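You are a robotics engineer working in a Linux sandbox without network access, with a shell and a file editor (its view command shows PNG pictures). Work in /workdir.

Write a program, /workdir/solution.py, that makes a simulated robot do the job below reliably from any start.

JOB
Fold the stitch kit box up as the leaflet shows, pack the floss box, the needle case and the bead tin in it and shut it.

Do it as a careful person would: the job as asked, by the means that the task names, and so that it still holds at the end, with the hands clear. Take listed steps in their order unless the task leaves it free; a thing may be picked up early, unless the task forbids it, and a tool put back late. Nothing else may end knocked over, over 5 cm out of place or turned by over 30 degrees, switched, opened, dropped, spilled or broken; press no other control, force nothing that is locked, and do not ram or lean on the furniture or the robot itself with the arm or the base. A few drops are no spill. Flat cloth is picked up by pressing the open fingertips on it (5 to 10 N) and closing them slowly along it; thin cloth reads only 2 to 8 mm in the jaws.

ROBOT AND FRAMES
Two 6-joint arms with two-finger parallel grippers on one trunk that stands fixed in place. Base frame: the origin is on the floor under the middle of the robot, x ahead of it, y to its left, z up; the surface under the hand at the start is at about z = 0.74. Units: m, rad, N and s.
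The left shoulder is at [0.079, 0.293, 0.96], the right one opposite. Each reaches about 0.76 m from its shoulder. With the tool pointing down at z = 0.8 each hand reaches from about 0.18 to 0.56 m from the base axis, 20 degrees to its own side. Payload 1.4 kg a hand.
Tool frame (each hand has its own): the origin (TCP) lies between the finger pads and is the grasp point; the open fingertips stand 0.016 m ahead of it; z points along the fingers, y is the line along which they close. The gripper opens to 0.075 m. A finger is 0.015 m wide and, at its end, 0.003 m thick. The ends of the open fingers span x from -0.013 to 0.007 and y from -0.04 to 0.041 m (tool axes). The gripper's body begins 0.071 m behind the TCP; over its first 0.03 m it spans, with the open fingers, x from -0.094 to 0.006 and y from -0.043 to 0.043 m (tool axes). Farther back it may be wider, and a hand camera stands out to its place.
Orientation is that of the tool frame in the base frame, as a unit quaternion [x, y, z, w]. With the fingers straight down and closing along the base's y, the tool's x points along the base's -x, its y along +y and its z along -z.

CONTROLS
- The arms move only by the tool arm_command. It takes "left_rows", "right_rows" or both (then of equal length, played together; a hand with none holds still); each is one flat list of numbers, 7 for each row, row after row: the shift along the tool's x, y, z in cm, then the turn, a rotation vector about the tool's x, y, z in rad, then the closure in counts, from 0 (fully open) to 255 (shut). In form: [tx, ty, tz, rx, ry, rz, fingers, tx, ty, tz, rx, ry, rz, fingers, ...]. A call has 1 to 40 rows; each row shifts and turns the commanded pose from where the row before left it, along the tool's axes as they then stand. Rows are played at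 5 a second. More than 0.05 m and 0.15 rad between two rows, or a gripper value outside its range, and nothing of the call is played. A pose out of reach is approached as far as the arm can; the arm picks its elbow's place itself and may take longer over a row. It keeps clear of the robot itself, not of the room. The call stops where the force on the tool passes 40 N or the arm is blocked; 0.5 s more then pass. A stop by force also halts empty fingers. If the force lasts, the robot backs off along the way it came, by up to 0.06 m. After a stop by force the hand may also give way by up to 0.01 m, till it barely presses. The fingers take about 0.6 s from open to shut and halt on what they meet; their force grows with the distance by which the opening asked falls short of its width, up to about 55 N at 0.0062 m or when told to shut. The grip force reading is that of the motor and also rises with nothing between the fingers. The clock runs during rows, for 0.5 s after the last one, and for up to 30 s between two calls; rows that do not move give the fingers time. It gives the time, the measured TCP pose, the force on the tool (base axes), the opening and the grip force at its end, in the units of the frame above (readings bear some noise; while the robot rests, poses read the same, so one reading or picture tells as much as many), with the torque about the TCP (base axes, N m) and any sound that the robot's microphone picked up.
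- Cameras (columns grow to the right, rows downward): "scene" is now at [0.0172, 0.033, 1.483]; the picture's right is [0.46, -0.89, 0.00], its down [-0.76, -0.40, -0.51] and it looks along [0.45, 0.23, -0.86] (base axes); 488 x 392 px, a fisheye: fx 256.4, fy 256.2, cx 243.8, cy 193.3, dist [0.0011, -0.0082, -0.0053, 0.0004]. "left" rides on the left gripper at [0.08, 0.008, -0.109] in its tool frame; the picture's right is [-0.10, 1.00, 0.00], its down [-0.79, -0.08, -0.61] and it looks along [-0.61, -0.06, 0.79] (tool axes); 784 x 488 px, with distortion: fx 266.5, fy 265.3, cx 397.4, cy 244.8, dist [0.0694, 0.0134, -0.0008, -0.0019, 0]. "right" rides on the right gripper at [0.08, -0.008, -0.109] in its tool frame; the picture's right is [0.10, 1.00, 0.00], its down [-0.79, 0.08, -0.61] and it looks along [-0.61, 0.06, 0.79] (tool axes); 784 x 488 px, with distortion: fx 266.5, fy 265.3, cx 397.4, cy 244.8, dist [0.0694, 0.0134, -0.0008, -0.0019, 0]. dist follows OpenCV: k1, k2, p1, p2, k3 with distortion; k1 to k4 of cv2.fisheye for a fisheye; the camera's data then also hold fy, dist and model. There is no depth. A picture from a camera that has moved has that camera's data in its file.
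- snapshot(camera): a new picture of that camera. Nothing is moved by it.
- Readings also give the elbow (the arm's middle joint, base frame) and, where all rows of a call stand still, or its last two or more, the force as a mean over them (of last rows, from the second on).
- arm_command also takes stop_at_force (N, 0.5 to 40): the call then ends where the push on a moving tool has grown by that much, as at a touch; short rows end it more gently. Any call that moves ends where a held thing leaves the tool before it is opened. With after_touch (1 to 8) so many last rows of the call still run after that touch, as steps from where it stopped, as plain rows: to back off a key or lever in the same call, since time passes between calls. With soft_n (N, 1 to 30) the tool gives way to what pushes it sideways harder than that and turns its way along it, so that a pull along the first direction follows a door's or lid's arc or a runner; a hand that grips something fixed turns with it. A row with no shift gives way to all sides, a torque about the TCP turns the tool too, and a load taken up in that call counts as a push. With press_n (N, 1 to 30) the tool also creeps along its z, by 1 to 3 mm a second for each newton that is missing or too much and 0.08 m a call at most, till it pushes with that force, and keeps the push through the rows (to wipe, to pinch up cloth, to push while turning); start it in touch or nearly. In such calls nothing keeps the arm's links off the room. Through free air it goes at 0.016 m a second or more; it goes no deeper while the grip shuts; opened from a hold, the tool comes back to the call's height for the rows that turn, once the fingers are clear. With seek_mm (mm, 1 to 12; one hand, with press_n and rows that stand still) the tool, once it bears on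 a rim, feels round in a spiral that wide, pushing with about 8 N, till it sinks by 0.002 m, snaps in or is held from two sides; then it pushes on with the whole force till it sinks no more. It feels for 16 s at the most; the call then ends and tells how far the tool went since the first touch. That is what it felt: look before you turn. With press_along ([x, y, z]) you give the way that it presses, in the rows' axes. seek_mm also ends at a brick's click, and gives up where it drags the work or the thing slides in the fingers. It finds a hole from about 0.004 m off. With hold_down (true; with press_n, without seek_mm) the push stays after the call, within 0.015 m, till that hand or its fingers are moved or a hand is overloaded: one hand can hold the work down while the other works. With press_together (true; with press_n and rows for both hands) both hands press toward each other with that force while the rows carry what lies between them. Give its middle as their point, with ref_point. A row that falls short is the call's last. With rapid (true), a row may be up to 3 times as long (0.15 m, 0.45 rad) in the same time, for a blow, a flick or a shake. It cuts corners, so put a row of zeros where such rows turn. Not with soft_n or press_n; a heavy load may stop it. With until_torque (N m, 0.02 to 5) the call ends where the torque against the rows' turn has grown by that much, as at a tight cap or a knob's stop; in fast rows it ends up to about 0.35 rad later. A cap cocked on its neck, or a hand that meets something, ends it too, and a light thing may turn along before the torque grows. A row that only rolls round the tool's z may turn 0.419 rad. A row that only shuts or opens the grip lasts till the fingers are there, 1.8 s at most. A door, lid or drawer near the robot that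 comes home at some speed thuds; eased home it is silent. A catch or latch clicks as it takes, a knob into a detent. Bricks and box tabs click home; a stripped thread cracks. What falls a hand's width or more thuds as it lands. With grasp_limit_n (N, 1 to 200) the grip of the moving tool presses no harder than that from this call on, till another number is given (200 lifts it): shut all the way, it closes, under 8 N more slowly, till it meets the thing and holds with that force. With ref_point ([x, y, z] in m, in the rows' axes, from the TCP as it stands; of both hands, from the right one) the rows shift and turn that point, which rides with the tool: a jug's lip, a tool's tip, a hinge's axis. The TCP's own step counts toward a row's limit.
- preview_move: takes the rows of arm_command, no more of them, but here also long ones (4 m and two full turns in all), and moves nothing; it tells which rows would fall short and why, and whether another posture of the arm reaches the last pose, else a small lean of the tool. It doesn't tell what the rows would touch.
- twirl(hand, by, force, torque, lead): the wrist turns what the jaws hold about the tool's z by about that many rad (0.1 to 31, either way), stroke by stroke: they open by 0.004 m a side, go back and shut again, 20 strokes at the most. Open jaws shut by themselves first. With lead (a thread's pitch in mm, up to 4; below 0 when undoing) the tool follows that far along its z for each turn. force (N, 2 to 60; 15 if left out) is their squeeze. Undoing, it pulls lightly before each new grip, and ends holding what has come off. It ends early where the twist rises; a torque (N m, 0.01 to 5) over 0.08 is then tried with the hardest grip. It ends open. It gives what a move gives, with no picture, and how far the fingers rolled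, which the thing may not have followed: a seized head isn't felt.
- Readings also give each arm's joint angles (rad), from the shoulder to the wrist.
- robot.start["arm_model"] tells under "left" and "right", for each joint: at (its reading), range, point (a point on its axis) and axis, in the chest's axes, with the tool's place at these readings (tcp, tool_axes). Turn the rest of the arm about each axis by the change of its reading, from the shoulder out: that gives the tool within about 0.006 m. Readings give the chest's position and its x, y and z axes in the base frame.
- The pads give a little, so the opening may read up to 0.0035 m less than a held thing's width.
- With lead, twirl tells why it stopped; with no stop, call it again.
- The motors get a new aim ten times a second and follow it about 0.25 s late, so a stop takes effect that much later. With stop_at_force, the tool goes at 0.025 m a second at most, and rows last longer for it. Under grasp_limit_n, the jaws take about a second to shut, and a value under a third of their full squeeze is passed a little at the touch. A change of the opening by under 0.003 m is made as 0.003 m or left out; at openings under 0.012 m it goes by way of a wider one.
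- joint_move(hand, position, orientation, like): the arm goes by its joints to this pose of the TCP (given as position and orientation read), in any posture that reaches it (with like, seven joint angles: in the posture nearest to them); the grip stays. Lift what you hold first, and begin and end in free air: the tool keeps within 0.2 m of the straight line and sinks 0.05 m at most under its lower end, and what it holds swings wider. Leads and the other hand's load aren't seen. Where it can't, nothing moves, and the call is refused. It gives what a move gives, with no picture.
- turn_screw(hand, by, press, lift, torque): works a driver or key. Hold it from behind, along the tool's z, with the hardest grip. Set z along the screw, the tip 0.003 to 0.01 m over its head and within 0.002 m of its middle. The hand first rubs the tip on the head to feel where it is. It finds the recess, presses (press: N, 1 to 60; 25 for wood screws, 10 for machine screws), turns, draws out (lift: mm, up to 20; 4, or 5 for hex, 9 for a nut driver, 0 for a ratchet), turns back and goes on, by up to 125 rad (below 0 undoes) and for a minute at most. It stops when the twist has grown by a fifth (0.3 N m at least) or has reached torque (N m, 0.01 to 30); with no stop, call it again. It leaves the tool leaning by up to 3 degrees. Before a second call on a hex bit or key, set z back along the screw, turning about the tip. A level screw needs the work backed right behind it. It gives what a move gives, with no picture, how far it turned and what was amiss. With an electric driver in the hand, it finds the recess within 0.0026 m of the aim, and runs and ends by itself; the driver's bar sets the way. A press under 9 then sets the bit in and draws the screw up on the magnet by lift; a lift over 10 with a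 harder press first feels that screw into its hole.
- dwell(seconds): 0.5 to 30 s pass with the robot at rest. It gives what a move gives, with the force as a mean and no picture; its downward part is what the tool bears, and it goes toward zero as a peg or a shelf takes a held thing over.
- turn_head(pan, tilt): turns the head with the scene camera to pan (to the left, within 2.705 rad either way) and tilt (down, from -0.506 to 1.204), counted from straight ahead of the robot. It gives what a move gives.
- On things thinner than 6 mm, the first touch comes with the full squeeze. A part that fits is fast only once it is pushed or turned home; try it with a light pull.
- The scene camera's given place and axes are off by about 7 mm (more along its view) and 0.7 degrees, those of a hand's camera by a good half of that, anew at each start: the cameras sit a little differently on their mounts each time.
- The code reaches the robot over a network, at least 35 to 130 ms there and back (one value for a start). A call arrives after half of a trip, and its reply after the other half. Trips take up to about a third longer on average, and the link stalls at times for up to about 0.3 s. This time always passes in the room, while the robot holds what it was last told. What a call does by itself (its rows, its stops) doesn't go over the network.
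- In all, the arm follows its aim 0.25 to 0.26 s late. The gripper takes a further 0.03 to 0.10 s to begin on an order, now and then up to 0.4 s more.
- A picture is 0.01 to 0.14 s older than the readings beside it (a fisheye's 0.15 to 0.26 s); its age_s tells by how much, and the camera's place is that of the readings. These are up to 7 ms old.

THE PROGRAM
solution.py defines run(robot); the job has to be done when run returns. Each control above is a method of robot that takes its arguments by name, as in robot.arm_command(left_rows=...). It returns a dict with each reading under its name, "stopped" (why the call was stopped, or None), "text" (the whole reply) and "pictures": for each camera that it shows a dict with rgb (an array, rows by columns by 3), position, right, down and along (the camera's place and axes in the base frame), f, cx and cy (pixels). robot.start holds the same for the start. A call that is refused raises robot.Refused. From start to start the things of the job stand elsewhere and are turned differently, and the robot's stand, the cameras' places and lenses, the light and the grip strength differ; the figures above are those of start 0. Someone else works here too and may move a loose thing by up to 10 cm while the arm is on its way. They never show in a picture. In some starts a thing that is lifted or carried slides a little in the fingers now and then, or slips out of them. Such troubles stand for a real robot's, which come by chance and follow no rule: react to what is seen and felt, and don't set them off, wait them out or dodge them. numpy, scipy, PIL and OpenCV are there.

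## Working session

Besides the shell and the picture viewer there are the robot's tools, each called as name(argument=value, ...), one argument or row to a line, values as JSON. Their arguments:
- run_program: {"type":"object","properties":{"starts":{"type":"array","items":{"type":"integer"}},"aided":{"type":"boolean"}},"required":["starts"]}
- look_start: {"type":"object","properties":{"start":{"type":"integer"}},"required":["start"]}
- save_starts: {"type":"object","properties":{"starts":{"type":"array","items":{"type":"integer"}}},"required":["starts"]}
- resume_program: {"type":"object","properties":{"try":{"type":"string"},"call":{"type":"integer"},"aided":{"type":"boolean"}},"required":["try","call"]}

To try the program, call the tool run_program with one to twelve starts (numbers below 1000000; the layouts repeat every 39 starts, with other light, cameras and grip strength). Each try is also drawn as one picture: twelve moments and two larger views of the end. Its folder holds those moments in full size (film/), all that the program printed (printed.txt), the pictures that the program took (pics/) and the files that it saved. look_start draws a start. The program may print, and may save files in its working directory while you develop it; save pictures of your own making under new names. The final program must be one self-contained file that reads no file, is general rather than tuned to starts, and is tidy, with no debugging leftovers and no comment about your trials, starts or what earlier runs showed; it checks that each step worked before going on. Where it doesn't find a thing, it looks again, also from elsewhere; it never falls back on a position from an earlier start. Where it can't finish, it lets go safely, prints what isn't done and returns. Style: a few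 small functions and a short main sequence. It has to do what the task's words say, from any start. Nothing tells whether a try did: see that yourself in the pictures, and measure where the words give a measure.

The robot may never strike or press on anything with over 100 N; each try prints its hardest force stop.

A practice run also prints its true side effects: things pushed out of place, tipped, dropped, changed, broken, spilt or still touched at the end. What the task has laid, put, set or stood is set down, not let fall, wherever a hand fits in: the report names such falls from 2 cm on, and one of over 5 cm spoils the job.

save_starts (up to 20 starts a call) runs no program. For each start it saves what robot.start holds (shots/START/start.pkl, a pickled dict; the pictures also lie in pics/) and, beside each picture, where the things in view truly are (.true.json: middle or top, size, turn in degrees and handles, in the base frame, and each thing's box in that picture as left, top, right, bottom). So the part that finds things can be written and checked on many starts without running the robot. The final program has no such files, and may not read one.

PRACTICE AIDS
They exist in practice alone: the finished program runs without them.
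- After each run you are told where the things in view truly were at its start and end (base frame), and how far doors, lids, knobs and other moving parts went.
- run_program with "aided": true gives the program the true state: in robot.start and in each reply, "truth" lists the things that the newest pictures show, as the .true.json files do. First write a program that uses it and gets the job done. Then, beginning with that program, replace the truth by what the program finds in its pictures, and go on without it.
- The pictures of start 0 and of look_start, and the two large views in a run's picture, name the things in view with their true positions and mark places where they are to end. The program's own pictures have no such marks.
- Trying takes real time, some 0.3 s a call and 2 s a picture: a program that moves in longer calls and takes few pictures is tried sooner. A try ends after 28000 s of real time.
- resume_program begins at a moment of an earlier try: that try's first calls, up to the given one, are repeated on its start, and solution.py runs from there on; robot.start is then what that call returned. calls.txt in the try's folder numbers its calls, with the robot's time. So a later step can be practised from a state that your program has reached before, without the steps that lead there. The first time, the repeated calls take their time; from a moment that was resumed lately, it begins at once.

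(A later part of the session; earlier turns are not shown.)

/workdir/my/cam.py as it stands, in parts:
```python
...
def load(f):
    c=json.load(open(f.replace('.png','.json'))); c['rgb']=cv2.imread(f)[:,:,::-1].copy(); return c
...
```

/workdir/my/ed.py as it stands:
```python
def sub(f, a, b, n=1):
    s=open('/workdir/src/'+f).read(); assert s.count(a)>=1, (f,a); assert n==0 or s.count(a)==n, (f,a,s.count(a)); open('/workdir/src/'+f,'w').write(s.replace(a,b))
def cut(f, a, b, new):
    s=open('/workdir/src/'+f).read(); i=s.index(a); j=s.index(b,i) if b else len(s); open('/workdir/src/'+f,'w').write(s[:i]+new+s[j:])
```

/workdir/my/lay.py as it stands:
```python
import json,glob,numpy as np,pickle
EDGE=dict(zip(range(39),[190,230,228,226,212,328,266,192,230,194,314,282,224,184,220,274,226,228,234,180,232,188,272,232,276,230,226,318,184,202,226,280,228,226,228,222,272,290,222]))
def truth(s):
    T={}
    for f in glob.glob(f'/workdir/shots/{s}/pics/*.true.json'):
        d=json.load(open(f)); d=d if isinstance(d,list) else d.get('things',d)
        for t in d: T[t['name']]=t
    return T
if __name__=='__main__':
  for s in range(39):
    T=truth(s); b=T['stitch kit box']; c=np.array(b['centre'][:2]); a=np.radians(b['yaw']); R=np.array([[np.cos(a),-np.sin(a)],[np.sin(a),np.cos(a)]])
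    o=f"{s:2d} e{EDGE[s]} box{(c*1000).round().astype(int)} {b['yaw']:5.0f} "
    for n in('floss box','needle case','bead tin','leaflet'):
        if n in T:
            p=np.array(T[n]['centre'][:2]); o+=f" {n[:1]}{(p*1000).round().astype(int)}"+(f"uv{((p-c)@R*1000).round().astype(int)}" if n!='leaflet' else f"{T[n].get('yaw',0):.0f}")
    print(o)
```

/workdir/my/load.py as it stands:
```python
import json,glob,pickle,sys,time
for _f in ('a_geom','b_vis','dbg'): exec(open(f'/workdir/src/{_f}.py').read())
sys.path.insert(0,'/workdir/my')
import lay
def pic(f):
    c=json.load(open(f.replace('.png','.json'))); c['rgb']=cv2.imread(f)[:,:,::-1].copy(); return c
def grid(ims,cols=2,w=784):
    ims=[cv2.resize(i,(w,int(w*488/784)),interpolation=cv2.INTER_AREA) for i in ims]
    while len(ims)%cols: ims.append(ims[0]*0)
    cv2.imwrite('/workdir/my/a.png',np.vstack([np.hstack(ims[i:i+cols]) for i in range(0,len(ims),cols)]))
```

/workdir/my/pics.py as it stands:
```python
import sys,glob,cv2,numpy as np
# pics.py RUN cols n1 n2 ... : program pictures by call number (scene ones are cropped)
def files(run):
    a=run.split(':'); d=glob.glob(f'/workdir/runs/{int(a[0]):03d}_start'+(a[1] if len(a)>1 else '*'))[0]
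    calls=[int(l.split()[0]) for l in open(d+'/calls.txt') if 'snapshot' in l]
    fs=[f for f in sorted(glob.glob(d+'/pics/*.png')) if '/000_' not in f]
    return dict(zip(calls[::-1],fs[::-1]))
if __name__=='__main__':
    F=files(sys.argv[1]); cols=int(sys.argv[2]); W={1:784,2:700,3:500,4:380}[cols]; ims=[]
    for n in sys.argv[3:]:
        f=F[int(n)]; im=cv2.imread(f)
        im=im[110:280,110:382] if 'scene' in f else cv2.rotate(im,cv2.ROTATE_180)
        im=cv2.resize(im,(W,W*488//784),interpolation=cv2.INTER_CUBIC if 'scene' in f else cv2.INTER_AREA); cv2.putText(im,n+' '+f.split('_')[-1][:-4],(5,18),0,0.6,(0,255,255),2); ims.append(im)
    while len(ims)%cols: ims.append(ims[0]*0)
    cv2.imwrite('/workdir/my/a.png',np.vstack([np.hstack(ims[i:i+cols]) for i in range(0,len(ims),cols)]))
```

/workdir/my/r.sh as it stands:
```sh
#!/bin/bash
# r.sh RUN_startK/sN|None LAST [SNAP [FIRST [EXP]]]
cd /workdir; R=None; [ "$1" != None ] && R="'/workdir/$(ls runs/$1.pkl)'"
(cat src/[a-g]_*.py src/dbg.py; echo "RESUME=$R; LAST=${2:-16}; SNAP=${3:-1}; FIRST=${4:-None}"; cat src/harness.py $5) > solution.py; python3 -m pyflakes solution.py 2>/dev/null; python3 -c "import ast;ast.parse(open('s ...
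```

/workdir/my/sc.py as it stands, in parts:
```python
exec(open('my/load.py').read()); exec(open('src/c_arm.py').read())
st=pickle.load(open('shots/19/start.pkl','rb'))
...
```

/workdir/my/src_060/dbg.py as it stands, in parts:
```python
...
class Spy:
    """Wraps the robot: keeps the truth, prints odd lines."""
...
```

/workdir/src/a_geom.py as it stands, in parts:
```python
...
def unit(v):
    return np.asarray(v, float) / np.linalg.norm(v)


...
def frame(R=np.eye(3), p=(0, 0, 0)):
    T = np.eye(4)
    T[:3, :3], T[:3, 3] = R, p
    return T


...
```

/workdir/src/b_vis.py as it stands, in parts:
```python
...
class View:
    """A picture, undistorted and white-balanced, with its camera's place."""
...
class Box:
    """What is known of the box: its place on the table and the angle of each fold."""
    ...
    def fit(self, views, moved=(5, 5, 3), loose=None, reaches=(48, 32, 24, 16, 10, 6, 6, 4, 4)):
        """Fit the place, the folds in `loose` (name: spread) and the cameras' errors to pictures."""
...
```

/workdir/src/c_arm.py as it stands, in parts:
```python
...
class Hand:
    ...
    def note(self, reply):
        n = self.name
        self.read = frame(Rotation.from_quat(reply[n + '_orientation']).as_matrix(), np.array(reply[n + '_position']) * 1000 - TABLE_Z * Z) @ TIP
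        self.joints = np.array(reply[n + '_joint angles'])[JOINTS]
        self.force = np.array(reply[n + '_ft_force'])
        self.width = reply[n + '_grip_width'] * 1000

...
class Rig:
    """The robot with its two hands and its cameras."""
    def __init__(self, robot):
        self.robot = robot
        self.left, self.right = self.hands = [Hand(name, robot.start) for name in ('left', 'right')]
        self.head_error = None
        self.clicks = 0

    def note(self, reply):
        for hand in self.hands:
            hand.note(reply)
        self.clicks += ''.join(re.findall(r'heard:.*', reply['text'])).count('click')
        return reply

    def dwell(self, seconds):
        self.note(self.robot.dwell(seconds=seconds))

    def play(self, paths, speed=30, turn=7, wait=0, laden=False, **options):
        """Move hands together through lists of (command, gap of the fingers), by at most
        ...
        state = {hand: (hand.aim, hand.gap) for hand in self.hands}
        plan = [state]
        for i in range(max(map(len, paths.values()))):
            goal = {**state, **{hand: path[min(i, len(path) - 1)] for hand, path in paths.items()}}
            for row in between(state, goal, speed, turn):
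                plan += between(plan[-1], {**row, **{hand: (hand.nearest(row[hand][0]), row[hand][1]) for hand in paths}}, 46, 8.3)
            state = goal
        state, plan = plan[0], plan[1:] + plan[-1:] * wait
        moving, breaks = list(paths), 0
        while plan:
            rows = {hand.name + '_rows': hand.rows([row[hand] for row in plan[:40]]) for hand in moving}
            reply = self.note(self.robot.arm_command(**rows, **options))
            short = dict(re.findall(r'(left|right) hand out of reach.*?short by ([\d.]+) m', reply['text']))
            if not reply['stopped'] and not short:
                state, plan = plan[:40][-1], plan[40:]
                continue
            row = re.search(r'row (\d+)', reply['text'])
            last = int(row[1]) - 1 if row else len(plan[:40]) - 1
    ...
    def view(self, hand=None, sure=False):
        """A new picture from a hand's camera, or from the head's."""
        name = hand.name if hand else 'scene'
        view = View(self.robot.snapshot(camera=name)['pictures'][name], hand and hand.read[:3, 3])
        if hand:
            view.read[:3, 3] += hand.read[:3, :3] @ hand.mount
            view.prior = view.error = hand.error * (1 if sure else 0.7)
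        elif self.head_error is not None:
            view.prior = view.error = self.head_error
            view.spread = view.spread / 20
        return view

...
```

```bash
cd /workdir; python3 - <<'E'
exec(open('/workdir/my/load.py').read())
grid([cv2.imread(f) for f in ('runs/060_start28/fit267.jpg','runs/060_start28/fit283.jpg','runs/060_start35/fit283.jpg','runs/060_start28/fit271.jpg')],2,640)
E
grep -h -A1 "look.*BW" runs/059*/log.txt runs/060*/log.txt | grep -B1 held | grep -v "^--" | sed -E 's/ +/ /g; s/t0 .*//; s/ n\[.*//; s/ b\[.*//' | cut -c1-150 | paste - - | cut -c1-230 | head -32
```

```text
300 look n170 [399.4 -17.1 8.2] r[ 4 -1 -1 -1 -1 -1] m0.02 | box[399. -16. 1.] 9 	300 held [362.6 1.9 6.2] [362.1 0.9 64.8] | fuv[-33 23 67]-2
311 look n107 [398.5 -16.2 8.5] r[ 3 -2 -2 -1 -2 -1] m0.02 | box[398. -16. 1.] 9 	311 held [397.2 -42.4 7.9] [400.6 -41.9 67.4] | fuv[-30 30 13]-1 nuv[ -2 -25 67]0
322 look n84 [397. -15. 8.5] r[ 3 -2 -5 0 -2 0] m0.03 | box[398. -16. 1.] 9 	322 held [428.4 17.4 -0.4] [432.2 18.1 64.1] | fuv[-30 30 13]-1 nuv[ 2 -23 11]0 buv[38 29 67]-37t3
319 look n166 [403.9 -6.5 9.7] r[-2 2 -1 4 -2 -1] m0.01 | box[406. -9. 1.] 8 	319 held [358.8 22. 10.6] [361. 22.8 63.1] | fuv[-39 40 69]1
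330 look n85 [395.3 -11.2 11.9] r[ 6 4 3 1 -1 -2] m0.02 | box[392. -11. 1.] 9 	330 held [402.9 -34.3 11. ] [405.1 -34.3 67.4] | fuv[-17 41 13]0 nuv[ 4 -25 67]1
341 look n80 [390.7 -16. 12.4] r[ 7 7 5 1 -1 -1] m0.03 | box[392. -11. 1.] 9 	341 held [435.6 28.4 119.8] [432.3 27.1 67.9] | fuv[-17 41 13]0 nuv[ 1 -23 11]1 buv[47 33 76]76t4
250 look n163 [397. -15.2 8.3] r[ 6 -8 -2 -5 0 -3] m0.02 | box[397. -16. 1.] 7 	250 held [367.1 3. 8.1] [364.8 2.5 65.2] | fuv[-29 21 70]0t4
261 look n130 [395.6 -13. 9. ] r[ 4 -6 -3 -5 1 -2] m0.02 | box[396. -16. 1.] 7 	261 held [392.6 -35.3 8.7] [399.1 -33.7 66.6] | fuv[-31 29 13]0 nuv[ -5 -22 67]0t4
272 look n87 [395.2 -11.6 9.4] r[ 2 -4 -6 -4 0 -1] m0.02 | box[396. -16. 1.] 7 	272 held [420.6 19.8 -0.1] [429.3 21.5 60.3] | fuv[-31 29 13]0 nuv[ 4 -20 11]0 buv[33 28 62]19t5
302 look n154 [398. -18.2 8.7] r[ 3 3 -1 2 -3 -2] m0.01 | box[395. -13. 1.] 9 	302 held [365.6 1. 7.9] [363.7 -0. 64.5] | fuv[-32 24 72]0
313 look n91 [396.8 -18.2 9.1] r[ 3 2 -1 2 -3 -1] m0.01 | box[394. -12. 1.] 9 	313 held [406.5 -41.7 8.2] [404.2 -42.4 63.7] | fuv[-33 32 13]1 nuv[ 5 -24 69]1
324 look n33 [397.2 -19.1 11.4] r[ 1 1 -1 1 -3 -3] m0.17 | box[394. -12. 1.] 9 	324 held [423.3 8.4 59.3] [423.4 8.9 53.1] | fuv[-33 32 13]1 nuv[ 1 -22 11]1 buv[52 35 83]22t7
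266 look n149 [399.4 -18.2 7.9] r[ 2 -2 1 2 1 2] m0.02 | box[399. -17. 1.] 8 	266 held [365. 2. 5.] [364.2 0.5 63. ] | fuv[-32 23 69]-2
277 look n86 [399. -16.9 7.7] r[ 1 -2 2 2 2 1] m0.02 | box[399. -17. 1.] 8 	277 held [401.8 -41. 7. ] [403.1 -41.6 66.1] | fuv[-34 27 13]-1 nuv[ -1 -25 68]1
288 look n74 [397.6 -16.6 7.6] r[ 2 -1 0 1 2 1] m0.03 | box[399. -17. 1.] 8 	288 held [435.1 17.9 64.8] [435.5 17.2 62.8] | fuv[-34 27 13]-1 nuv[ 1 -24 11]1 buv[39 28 66]-16
261 look n62 [398.7 -16.4 8.7] r[ 2 0 3 0 -2 -1] m0.01 | box[397. -7. 1.] 9 	261 held [429. 1.7 8. ] [423.3 0.1 61.7] | fuv[29 10 68]0
273 look n67 [397.8 -15.3 8.8] r[ 2 -1 0 1 -2 -1] m0.01 | box[398. -8. 1.] 9 	273 held [424.9 -40. 10. ] [420.7 -41.5 61.1] | fuv[26 20 13]1 nuv[ 20 -29 69]1
285 look n104 [397.3 -14.7 8.7] r[ 2 -1 -3 3 -2 0] m0.03 | box[398. -8. 1.] 9 	285 held [358.6 -28. 66.7] [350.5 -29.7 57.6] | fuv[25 23 13]0 nuv[ 17 -25 11]1 buv[-45 -6 68]81
258 look n81 [398.8 -15. 8.5] r[ 3 -10 -1 -2 1 2] m0.01 | box[403. -10. 1.] 9 	258 held [426.4 4.6 7.3] [425. 3.9 63.3] | fuv[27 14 71]0
270 look n80 [398.3 -11.6 8. ] r[ 2 -7 -2 -1 0 2] m0.01 | box[403. -10. 1.] 9 	270 held [424.6 -34.9 7. ] [421.4 -35.8 66.1] | fuv[27 22 13]1 nuv[ 21 -27 71]0
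282 look n124 [398.7 -10.4 7.7] r[ 0 -5 -1 -2 0 1] m0.02 | box[403. -10. 1.] 9 	282 held [351.8 -22.9 120.3] [351.2 -23.8 63.6] | fuv[27 22 13]1 nuv[ 19 -26 11]0 buv[-48 -8 67]76
357 look n70 [397.8 -18.6 9.2] r[ 2 1 3 2 -1 -4] m0.01 | box[395. -10. 1.] 7 	357 held [430.1 7. 5.9] [427.8 3.5 65.5] | fuv[31 17 74]-2
369 look n66 [395.9 -17.7 9.9] r[ 3 0 -1 1 -1 -3] m0.01 | box[395. -10. 1.] 7 	369 held [423.6 -39.6 9.4] [425.7 -39.4 65.1] | fuv[23 22 13]-1 nuv[ 22 -27 68]1
381 look n114 [395.7 -16.8 10.5] r[ 2 -1 1 2 -2 -2] m0.02 | box[395. -10. 1.] 7 	381 held [356.3 -31.8 0.9] [353.5 -32.4 64.4] | fuv[23 22 13]-1 nuv[ 19 -26 11]1 buv[-44 -9 68]-26
267 look n32 [394.9 -18.7 9.8] r[ 2 5 5 3 -1 0] m0.04 | box[408. -5. 1.] 9 	267 held [427.7 -0.1 6.1] [429.4 1. 66. ] | fuv[33 15 84]0t4
283 look n4 [403.4 -3.8 9.9] r[ 1 0 1 0 0 -1] m0.08 | box[408. -5. 1.] 9 	283 held [424.9 20.3 7.4] [425. 21.9 63.2] | fuv[36 44 84]2t5
295 look n64 [406.7 -8.3 7.8] r[-1 3 -1 3 0 0] m0.01 | box[408. -4. 1.] 9 	295 held [436. -30.2 6.6] [433.9 -30.7 65.1] | fuv[20 33 13]4 nuv[ 22 -26 71]1
307 look n108 [408.5 -11.1 7.6] r[-2 4 2 5 -2 1] m0.03 | box[408. -4. 1.] 9 	307 held [365.5 -19.3 -2.6] [362. -19.3 65.3] | fuv[20 33 13]4 nuv[ 17 -25 11]1 buv[-43 -1 66]46t4
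283 look n79 [397.6 -14.2 9.1] r[ 2 -8 -3 -1 0 -2] m0.01 | box[400. -10. 1.] 9 	283 held [427.6 3.6 6.4] [427.3 4.1 64. ] | fuv[32 12 68]-3
295 look n73 [397.1 -11.9 9.7] r[ 2 -6 -3 0 0 -2] m0.01 | box[400. -9. 1.] 9 	295 held [420.8 -33.9 10.1] [421. -33.7 70.5] | fuv[28 22 13]-2 nuv[ 23 -26 68]-1
307 look n134 [397.4 -9.4 10.2] r[ 0 -5 -2 -1 0 -1] m0.02 | box[400. -9. 1.] 9 	307 held [348.1 -23.3 -1.8] [349.6 -23.5 70.2] | fuv[28 22 13]-2 nuv[ 23 -27 11]-1 buv[-44 -5 66]-33
```

View /workdir/my/a.png

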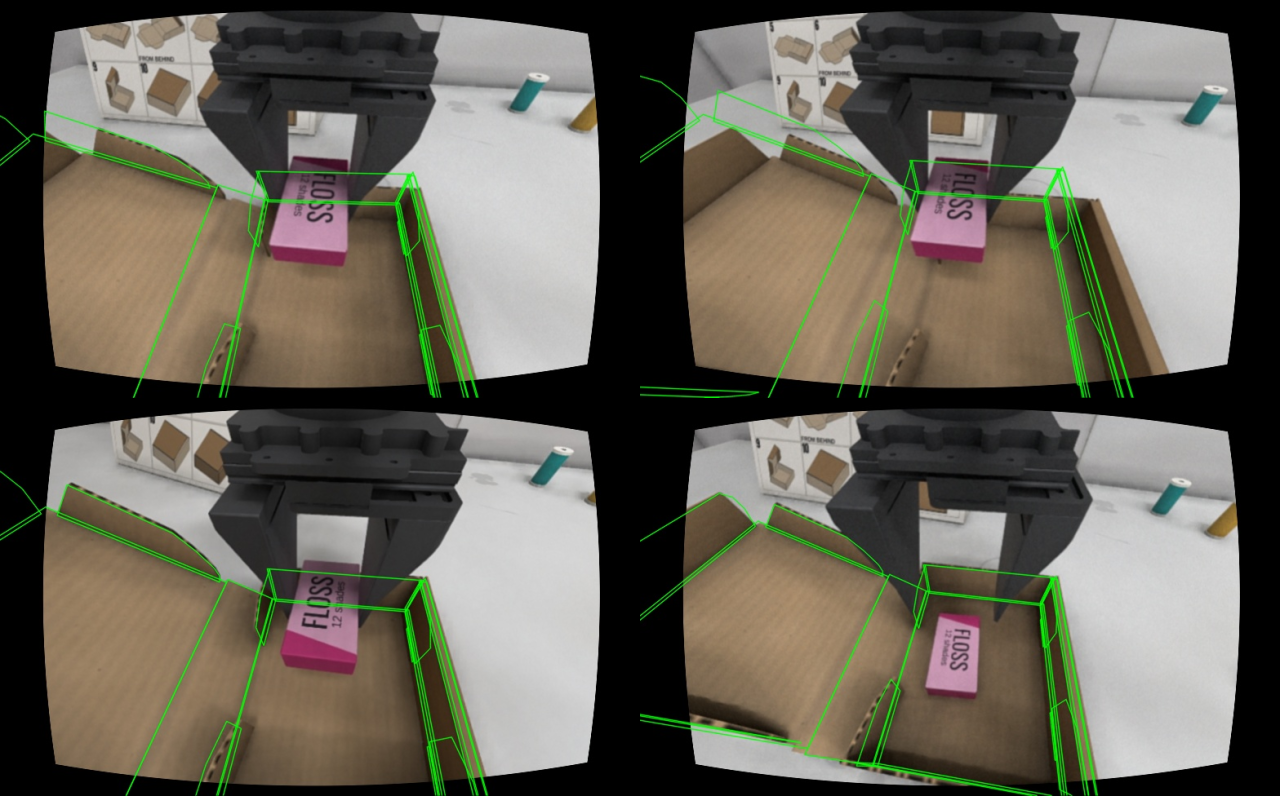

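```bash
cd /workdir; sed -n 259,290p runs/060_start28/calls.txt | tr '\n' ';'; cat > my/t1.py <<'E'
exec(open('/workdir/my/load.py').read())
from pics import files
F=files('60:28'); D=pickle.load(open('runs/060_start28/s13.pkl','rb')); hd=D['hands'][1]
print(hd['mount'])
for n in (267,271,283,287,295):
    p=pic(F[n]); print(n,{k:np.round(v,3) for k,v in p.items() if k in('age_s','position','along')})
    v=View(p)
    cam=np.column_stack([unit(a) for a in ((0.10,1,0),(-0.79,0.08,-0.61),(-0.61,0.06,0.79))])
    Rt=v.read[:3,:3]@cam.T; v.pivot=v.read[:3,3]-Rt@(80,-8,-125); v.read[:3,3]+=Rt@hd['mount']
    B=Box((408,-5,9)); B.folds=dict(D['box']['folds']); B.folds['back']=27
    best=None
    for dx in(-15,0,15):
      for dy in (-20,0,20):
        for dz in (0,15):
            v.prior=v.error=np.array([dx,dy,dz,0,0,0.]); B.place=np.array((408,-5,9.)); s=B.fit([v],(0.1,0.1,0.1))
            if best is None or s>best[0]: best=(s,v.error.copy())
    print('  ',best)
E
python3 my/t1.py
```

```text
259 567.7 s arm_command;260 571.0 s arm_command;261 571.1 s snapshot;262 573.4 s arm_command;263 573.5 s snapshot;264 578.9 s arm_command;265 580.1 s arm_command;266 584.9 s arm_command;267 585.0 s snapshot;268 586.1 s arm_command;269 588.6 s arm_command;270 591.3 s arm_command;271 591.4 s snapshot;272 594.0 s arm_command;273 596.1 s arm_command;274 598.6 s arm_command;275 598.7 s snapshot;276 601.6 s arm_command;277 601.7 s snapshot;278 605.5 s arm_command;279 605.6 s snapshot;280 611.2 s arm_command;281 612.6 s arm_command;282 613.7 s arm_command;283 613.8 s snapshot;284 615.0 s arm_command;285 617.6 s arm_command;286 620.3 s arm_command;287 620.4 s snapshot;288 624.7 s arm_command;289 624.8 s snapshot;290 627.4 s arm_command;[ 6.9 -3.6  0.5]
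267 {'position': array([ 0.4, -0. ,  0.9]), 'along': array([ 0.6,  0.1, -0.8]), 'age_s': np.float64(0.021)}
   (52, array([14.2, 24.1, 13.2,  1. , -0.6, -0.6]))
271 {'position': array([ 0.3, -0. ,  1. ]), 'along': array([ 0.6,  0.1, -0.8]), 'age_s': np.float64(0.037)}
   (152, array([-4.9, 11. , -1.9,  2.2, -2.8,  2.7]))
283 {'position': array([0.3, 0. , 0.9]), 'along': array([ 0.6,  0.2, -0.8]), 'age_s': np.float64(0.037)}
   (60, array([13.9, 25.3, 13.1,  1.8, -1.1, -0.9]))
287 {'position': array([ 0.3, -0. ,  1. ]), 'along': array([ 0.6,  0.2, -0.8]), 'age_s': np.float64(0.047)}
   (98, array([-5.4,  5.8, -0.1,  2.9, -2.3,  2.1]))
295 {'position': array([ 0.4, -0. ,  0.9]), 'along': array([ 0.6,  0.1, -0.8]), 'age_s': np.float64(0.046)}
   (63, array([-0.3,  8.2, -0. ,  1.5, -1.3,  2. ]))
```

```bash
cd /workdir; cat > my/xa.py <<'E'
def run(robot):
    robot = Spy(robot); rig = Rig(robot); h = rig.right; L = open('log.txt', 'w'); h.gap = 0
    def P(tag):
        robot.snapshot(camera='right'); t = robot.truth['floss box']
        print(tag, 'read', h.read[:3, 3], 'item-read', np.array(t['centre']) * 1000 - (0, 0, 740) - h.read[:3, 3], t['tilt'], h.joints.round(2).tolist(), h.force, file=L, flush=True)
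    P('start'); rig.dwell(2); P('dwell')
    T = h.read
    for d, sp in (((0, 0, -4), 30), ((0, 0, 0), 30), ((0, 0, -15), 10), ((0, 0, 15), 10), ((0, 0, 0), 10), ((0, -40, 0), 20), ((0, 0, 0), 20), ((0, -40, 0), 8), ((0, 0, 0), 8), ((-30, 0, 0), 20), ((0, 0, 0), 20), ((0, 0, 40), 20), ((0, 0, 0), 20)):
        rig.play({h: [(frame(p=d) @ T, 0)]}, speed=sp); P(f'{d} {sp}')
E
my/r.sh None 16 0 None my/xa.py
```

```text
(no output)
```

resume_program(
  try="060_start28",
  call=266,
  aided=true,
)

```text
start 28: the program ran to its end; ended at 604 s after 29 calls; force stops 0; side effects: hw floss is still touched; picture: runs/065_start28/film.png
truly, at the start (base frame, m): stitch kit box middle [0.363, 0.304, 0.741], turned -178.0 degrees; floss box middle [0.354, -0.146, 0.75], turned -149.0 degrees; stitch kit box inside top [0.363, 0.302, 0.743], turned -178.0 degrees; needle case middle [0.633, -0.051, 0.748], turned 33.0 degrees; bead tin middle [0.376, -0.031, 0.749], turned -89.0 degrees; stitch kit box back wall middle [0.366, 0.208, 0.741], turned to -0.0 degrees (shut 90.0, open 0.0); stitch kit box right back ear middle [0.256, 0.205, 0.741], turned to 0.0 degrees (shut 90.0, open 0.0); stitch kit box right side middle [0.253, 0.3, 0.741], turned to 0.0 degrees (shut 90.0, open 0.0); stitch kit box lid middle [0.369, 0.118, 0.741], turned to 0.0 degrees (shut 90.0, open 0.0); stitch kit box right lid wing middle [0.269, 0.112, 0.741], turned to 0.0 degrees (shut 90.0, open 0.0); stitch kit box left back ear middle [0.477, 0.212, 0.741], turned to 0.0 degrees (shut 90.0, open 0.0); stitch kit box front wall middle [0.36, 0.399, 0.741], turned to -0.0 degrees (shut 90.0, open 0.0); stitch kit box right front ear middle [0.25, 0.398,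 0.741], turned to -0.0 degrees (shut 90.0, open 0.0); stitch kit box left side middle [0.474, 0.307, 0.741], turned to 0.0 degrees (shut 90.0, open 0.0); stitch kit box wall top middle [0.36, 0.427, 0.741], turned to -0.0 degrees (shut 90.0, open 0.0); stitch kit box left lid wing middle [0.469, 0.118, 0.741], turned to 0.0 degrees (shut 90.0, open 0.0)
truly, at the end (base frame, m): stitch kit box middle [0.408, -0.005, 0.741], turned 9.0 degrees; floss box middle [0.423, 0.01, 0.813], turned -171.0 degrees; stitch kit box inside top [0.408, -0.004, 0.743], turned 9.0 degrees; needle case middle [0.439, -0.275, 0.748], turned 4.0 degrees; bead tin middle [0.513, -0.338, 0.749], turned -136.0 degrees; stitch kit box wall top middle [0.419, -0.073, 0.79], turned to 85.7 degrees (shut 90.0, open 0.0); stitch kit box right back ear middle [0.457, 0.069, 0.766], turned to 94.3 degrees (shut 90.0, open 0.0); stitch kit box right side middle [0.494, 0.008, 0.766], turned to 89.8 degrees (shut 90.0, open 0.0); stitch kit box inner wall middle [0.418, -0.069, 0.766], turned to 93.4 degrees (shut 90.0, open 0.0); stitch kit box front wall middle [0.419, -0.076, 0.766], turned to 89.4 degrees (shut 90.0, open 0.0); stitch kit box right front ear middle [0.475, -0.064, 0.766], turned to 89.6 degrees (shut 90.0, open 0.0); stitch kit box left back ear middle [0.339, 0.048, 0.765], turned to 99.4 degrees (shut 90.0, open 0.0); stitch kit box back wall middle [0.394, 0.087, 0.752], turned to 26.8 degrees (shut 90.0, open 0.0); stitch kit box left side middle [0.323, -0.019, 0.766], turned to 90.3 degrees (shut 90.0, open 0.0); stitch kit box left front ear middle [0.362, -0.082, 0.765], turned to 89.6 degrees (shut 90.0, open 0.0); stitch kit box lid middle [0.381, 0.167, 0.793],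 turned to -0.5 degrees (shut 90.0, open 0.0)
truly, parts that move: stitch kit box back wall turns from 90 (shut) to 0 (open) degrees: -0 at the start, -1 to 40.5 on the way, 26.8 at the end; stitch kit box right back ear turns from 90 (shut) to 0 (open) degrees: 0 at the start, -54.6 to 163.8 on the way, 94.3 at the end; stitch kit box right side turns from 90 (shut) to 0 (open) degrees: 0 at the start, 0 to 153.7 on the way, 89.8 at the end; stitch kit box lid turns from 90 (shut) to 0 (open) degrees: 0 at the start, -0.5 to 11.7 on the way, -0.5 at the end; stitch kit box right lid wing turns from 90 (shut) to 0 (open) degrees: 0 at the start, 0 to 156.4 on the way, 93.1 at the end; stitch kit box left back ear turns from 90 (shut) to 0 (open) degrees: 0 at the start, -16.5 to 172 on the way, 99.4 at the end; stitch kit box front wall turns from 90 (shut) to 0 (open) degrees: -0 at the start, -0 to 90.7 on the way, 89.4 at the end; stitch kit box right front ear turns from 90 (shut) to 0 (open) degrees: -0 at the start, -54.6 to 151.4 on the way, 89.6 at the end
```

```bash
cd /workdir; cat runs/065*/log.txt
```

```text
start read [427.3  -3.6  60.7] item-read [10.7 18.6 23.3] 4 [0.63, 1.28, 0.46, 1.46, 1.57, 0.52] [-5.9 -4.4  0. ]
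dwell read [430.2  -0.8  61.5] item-read [-7.2  4.8  6.5] 2 [0.63, 1.27, 0.47, 1.44, 1.57, 0.52] [3.5 3.4 0. ]
(0, 0, -4) 30 read [430.2   0.5  57.8] item-read [-7.2  4.5  6.2] 2 [0.64, 1.28, 0.46, 1.44, 1.57, 0.52] [1.2 1.2 0.6]
(0, 0, 0) 30 read [430.7   0.7  58.1] item-read [-7.7  4.3  5.9] 2 [0.63, 1.29, 0.44, 1.45, 1.57, 0.52] [ 3.8  3.2 -0.5]
(0, 0, -15) 10 read [435.1   4.6  50.8] item-read [-16.1  -1.6  -0.8] 3 [0.64, 1.24, 0.56, 1.35, 1.57, 0.52] [-6.5 -5.   1.1]
(0, 0, 15) 10 read [434.5   4.6  78.6] item-read [-7.5  4.4  6.4] 3 [0.64, 1.23, 0.48, 1.43, 1.57, 0.53] [ 6.4  3.6 -0.3]
(0, 0, 0) 10 read [430.9   1.5  64.5] item-read [-6.9  5.5  7.5] 3 [0.64, 1.25, 0.49, 1.42, 1.57, 0.53] [-9.1 -6.5 -1.1]
(0, -40, 0) 20 read [433.2 -32.7  62.3] item-read [-27.2  -8.3  -9.3] 4 [0.58, 1.05, 0.89, 1.21, 1.57, 0.47] [ 3.2  2.5 -0.7]
(0, 0, 0) 20 read [430.3   0.8  63.8] item-read [ 4.7 14.2 15.2] 3 [0.64, 1.26, 0.48, 1.43, 1.57, 0.53] [-7.6 -5.6  0.5]
(0, -40, 0) 8 read [425.4 -37.9  52.8] item-read [-16.4   0.9  -2.8] 4 [0.58, 1.07, 0.9, 1.22, 1.57, 0.47] [ 3.1  3.  -1. ]
(0, 0, 0) 8 read [427.9  -0.9  60. ] item-read [10.1 17.9 24. ] 4 [0.64, 1.27, 0.48, 1.44, 1.57, 0.53] [-1.6 -2.5 -1.3]
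(-30, 0, 0) 20 read [404.5   3.7  62.4] item-read [-18.5  -4.7  -2.4] 3 [0.67, 1.04, 0.9, 1.2, 1.57, 0.56] [ 4.7  2.6 -0.7]
(0, 0, 0) 20 read [428.4   3.2  62.7] item-read [ 5.6 16.8 17.3] 3 [0.64, 1.26, 0.48, 1.43, 1.57, 0.54] [-3.6 -1.4  0.4]
(0, 0, 40) 20 read [432.1   5.1 101.3] item-read [-7.1  6.9  6.7] 4 [0.64, 1.18, 0.49, 1.46, 1.57, 0.53] [4.2 3.9 0.4]
(0, 0, 0) 20 read [430.7   3.2  67.1] item-read [-7.7  6.8  5.9] 3 [0.64, 1.23, 0.52, 1.41, 1.57, 0.53] [ 6.4  5.6 -0.3]
```

```bash
cd /workdir; cat > /tmp/e.py <<'E'
exec(open('/workdir/my/ed.py').read())
sub('c_arm.py',"""        self.clicks = 0
""","""        self.clicks = 0
        self.swaying = False  # the soft arms swing on for a while after a move, unseen by their readings
""")
sub('c_arm.py',"""        self.note(self.robot.dwell(seconds=seconds))
""","""        self.note(self.robot.dwell(seconds=seconds))
        self.swaying = False
""")
sub('c_arm.py',"        moving, breaks = list(paths), 0\n","        moving, breaks, self.swaying = list(paths), 0, True\n")
sub('c_arm.py',"""        name = hand.name if hand else 'scene'
""","""        name = hand.name if hand else 'scene'
        if hand and self.swaying:
            self.dwell(1.6)
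""")
E
python3 /tmp/e.py; sed -i 's/j.rig.__dict__.update(d\[.rig.\])/j.rig.swaying = True; &/' src/harness.py; my/r.sh None 16 0
```

```text
(no output)
```

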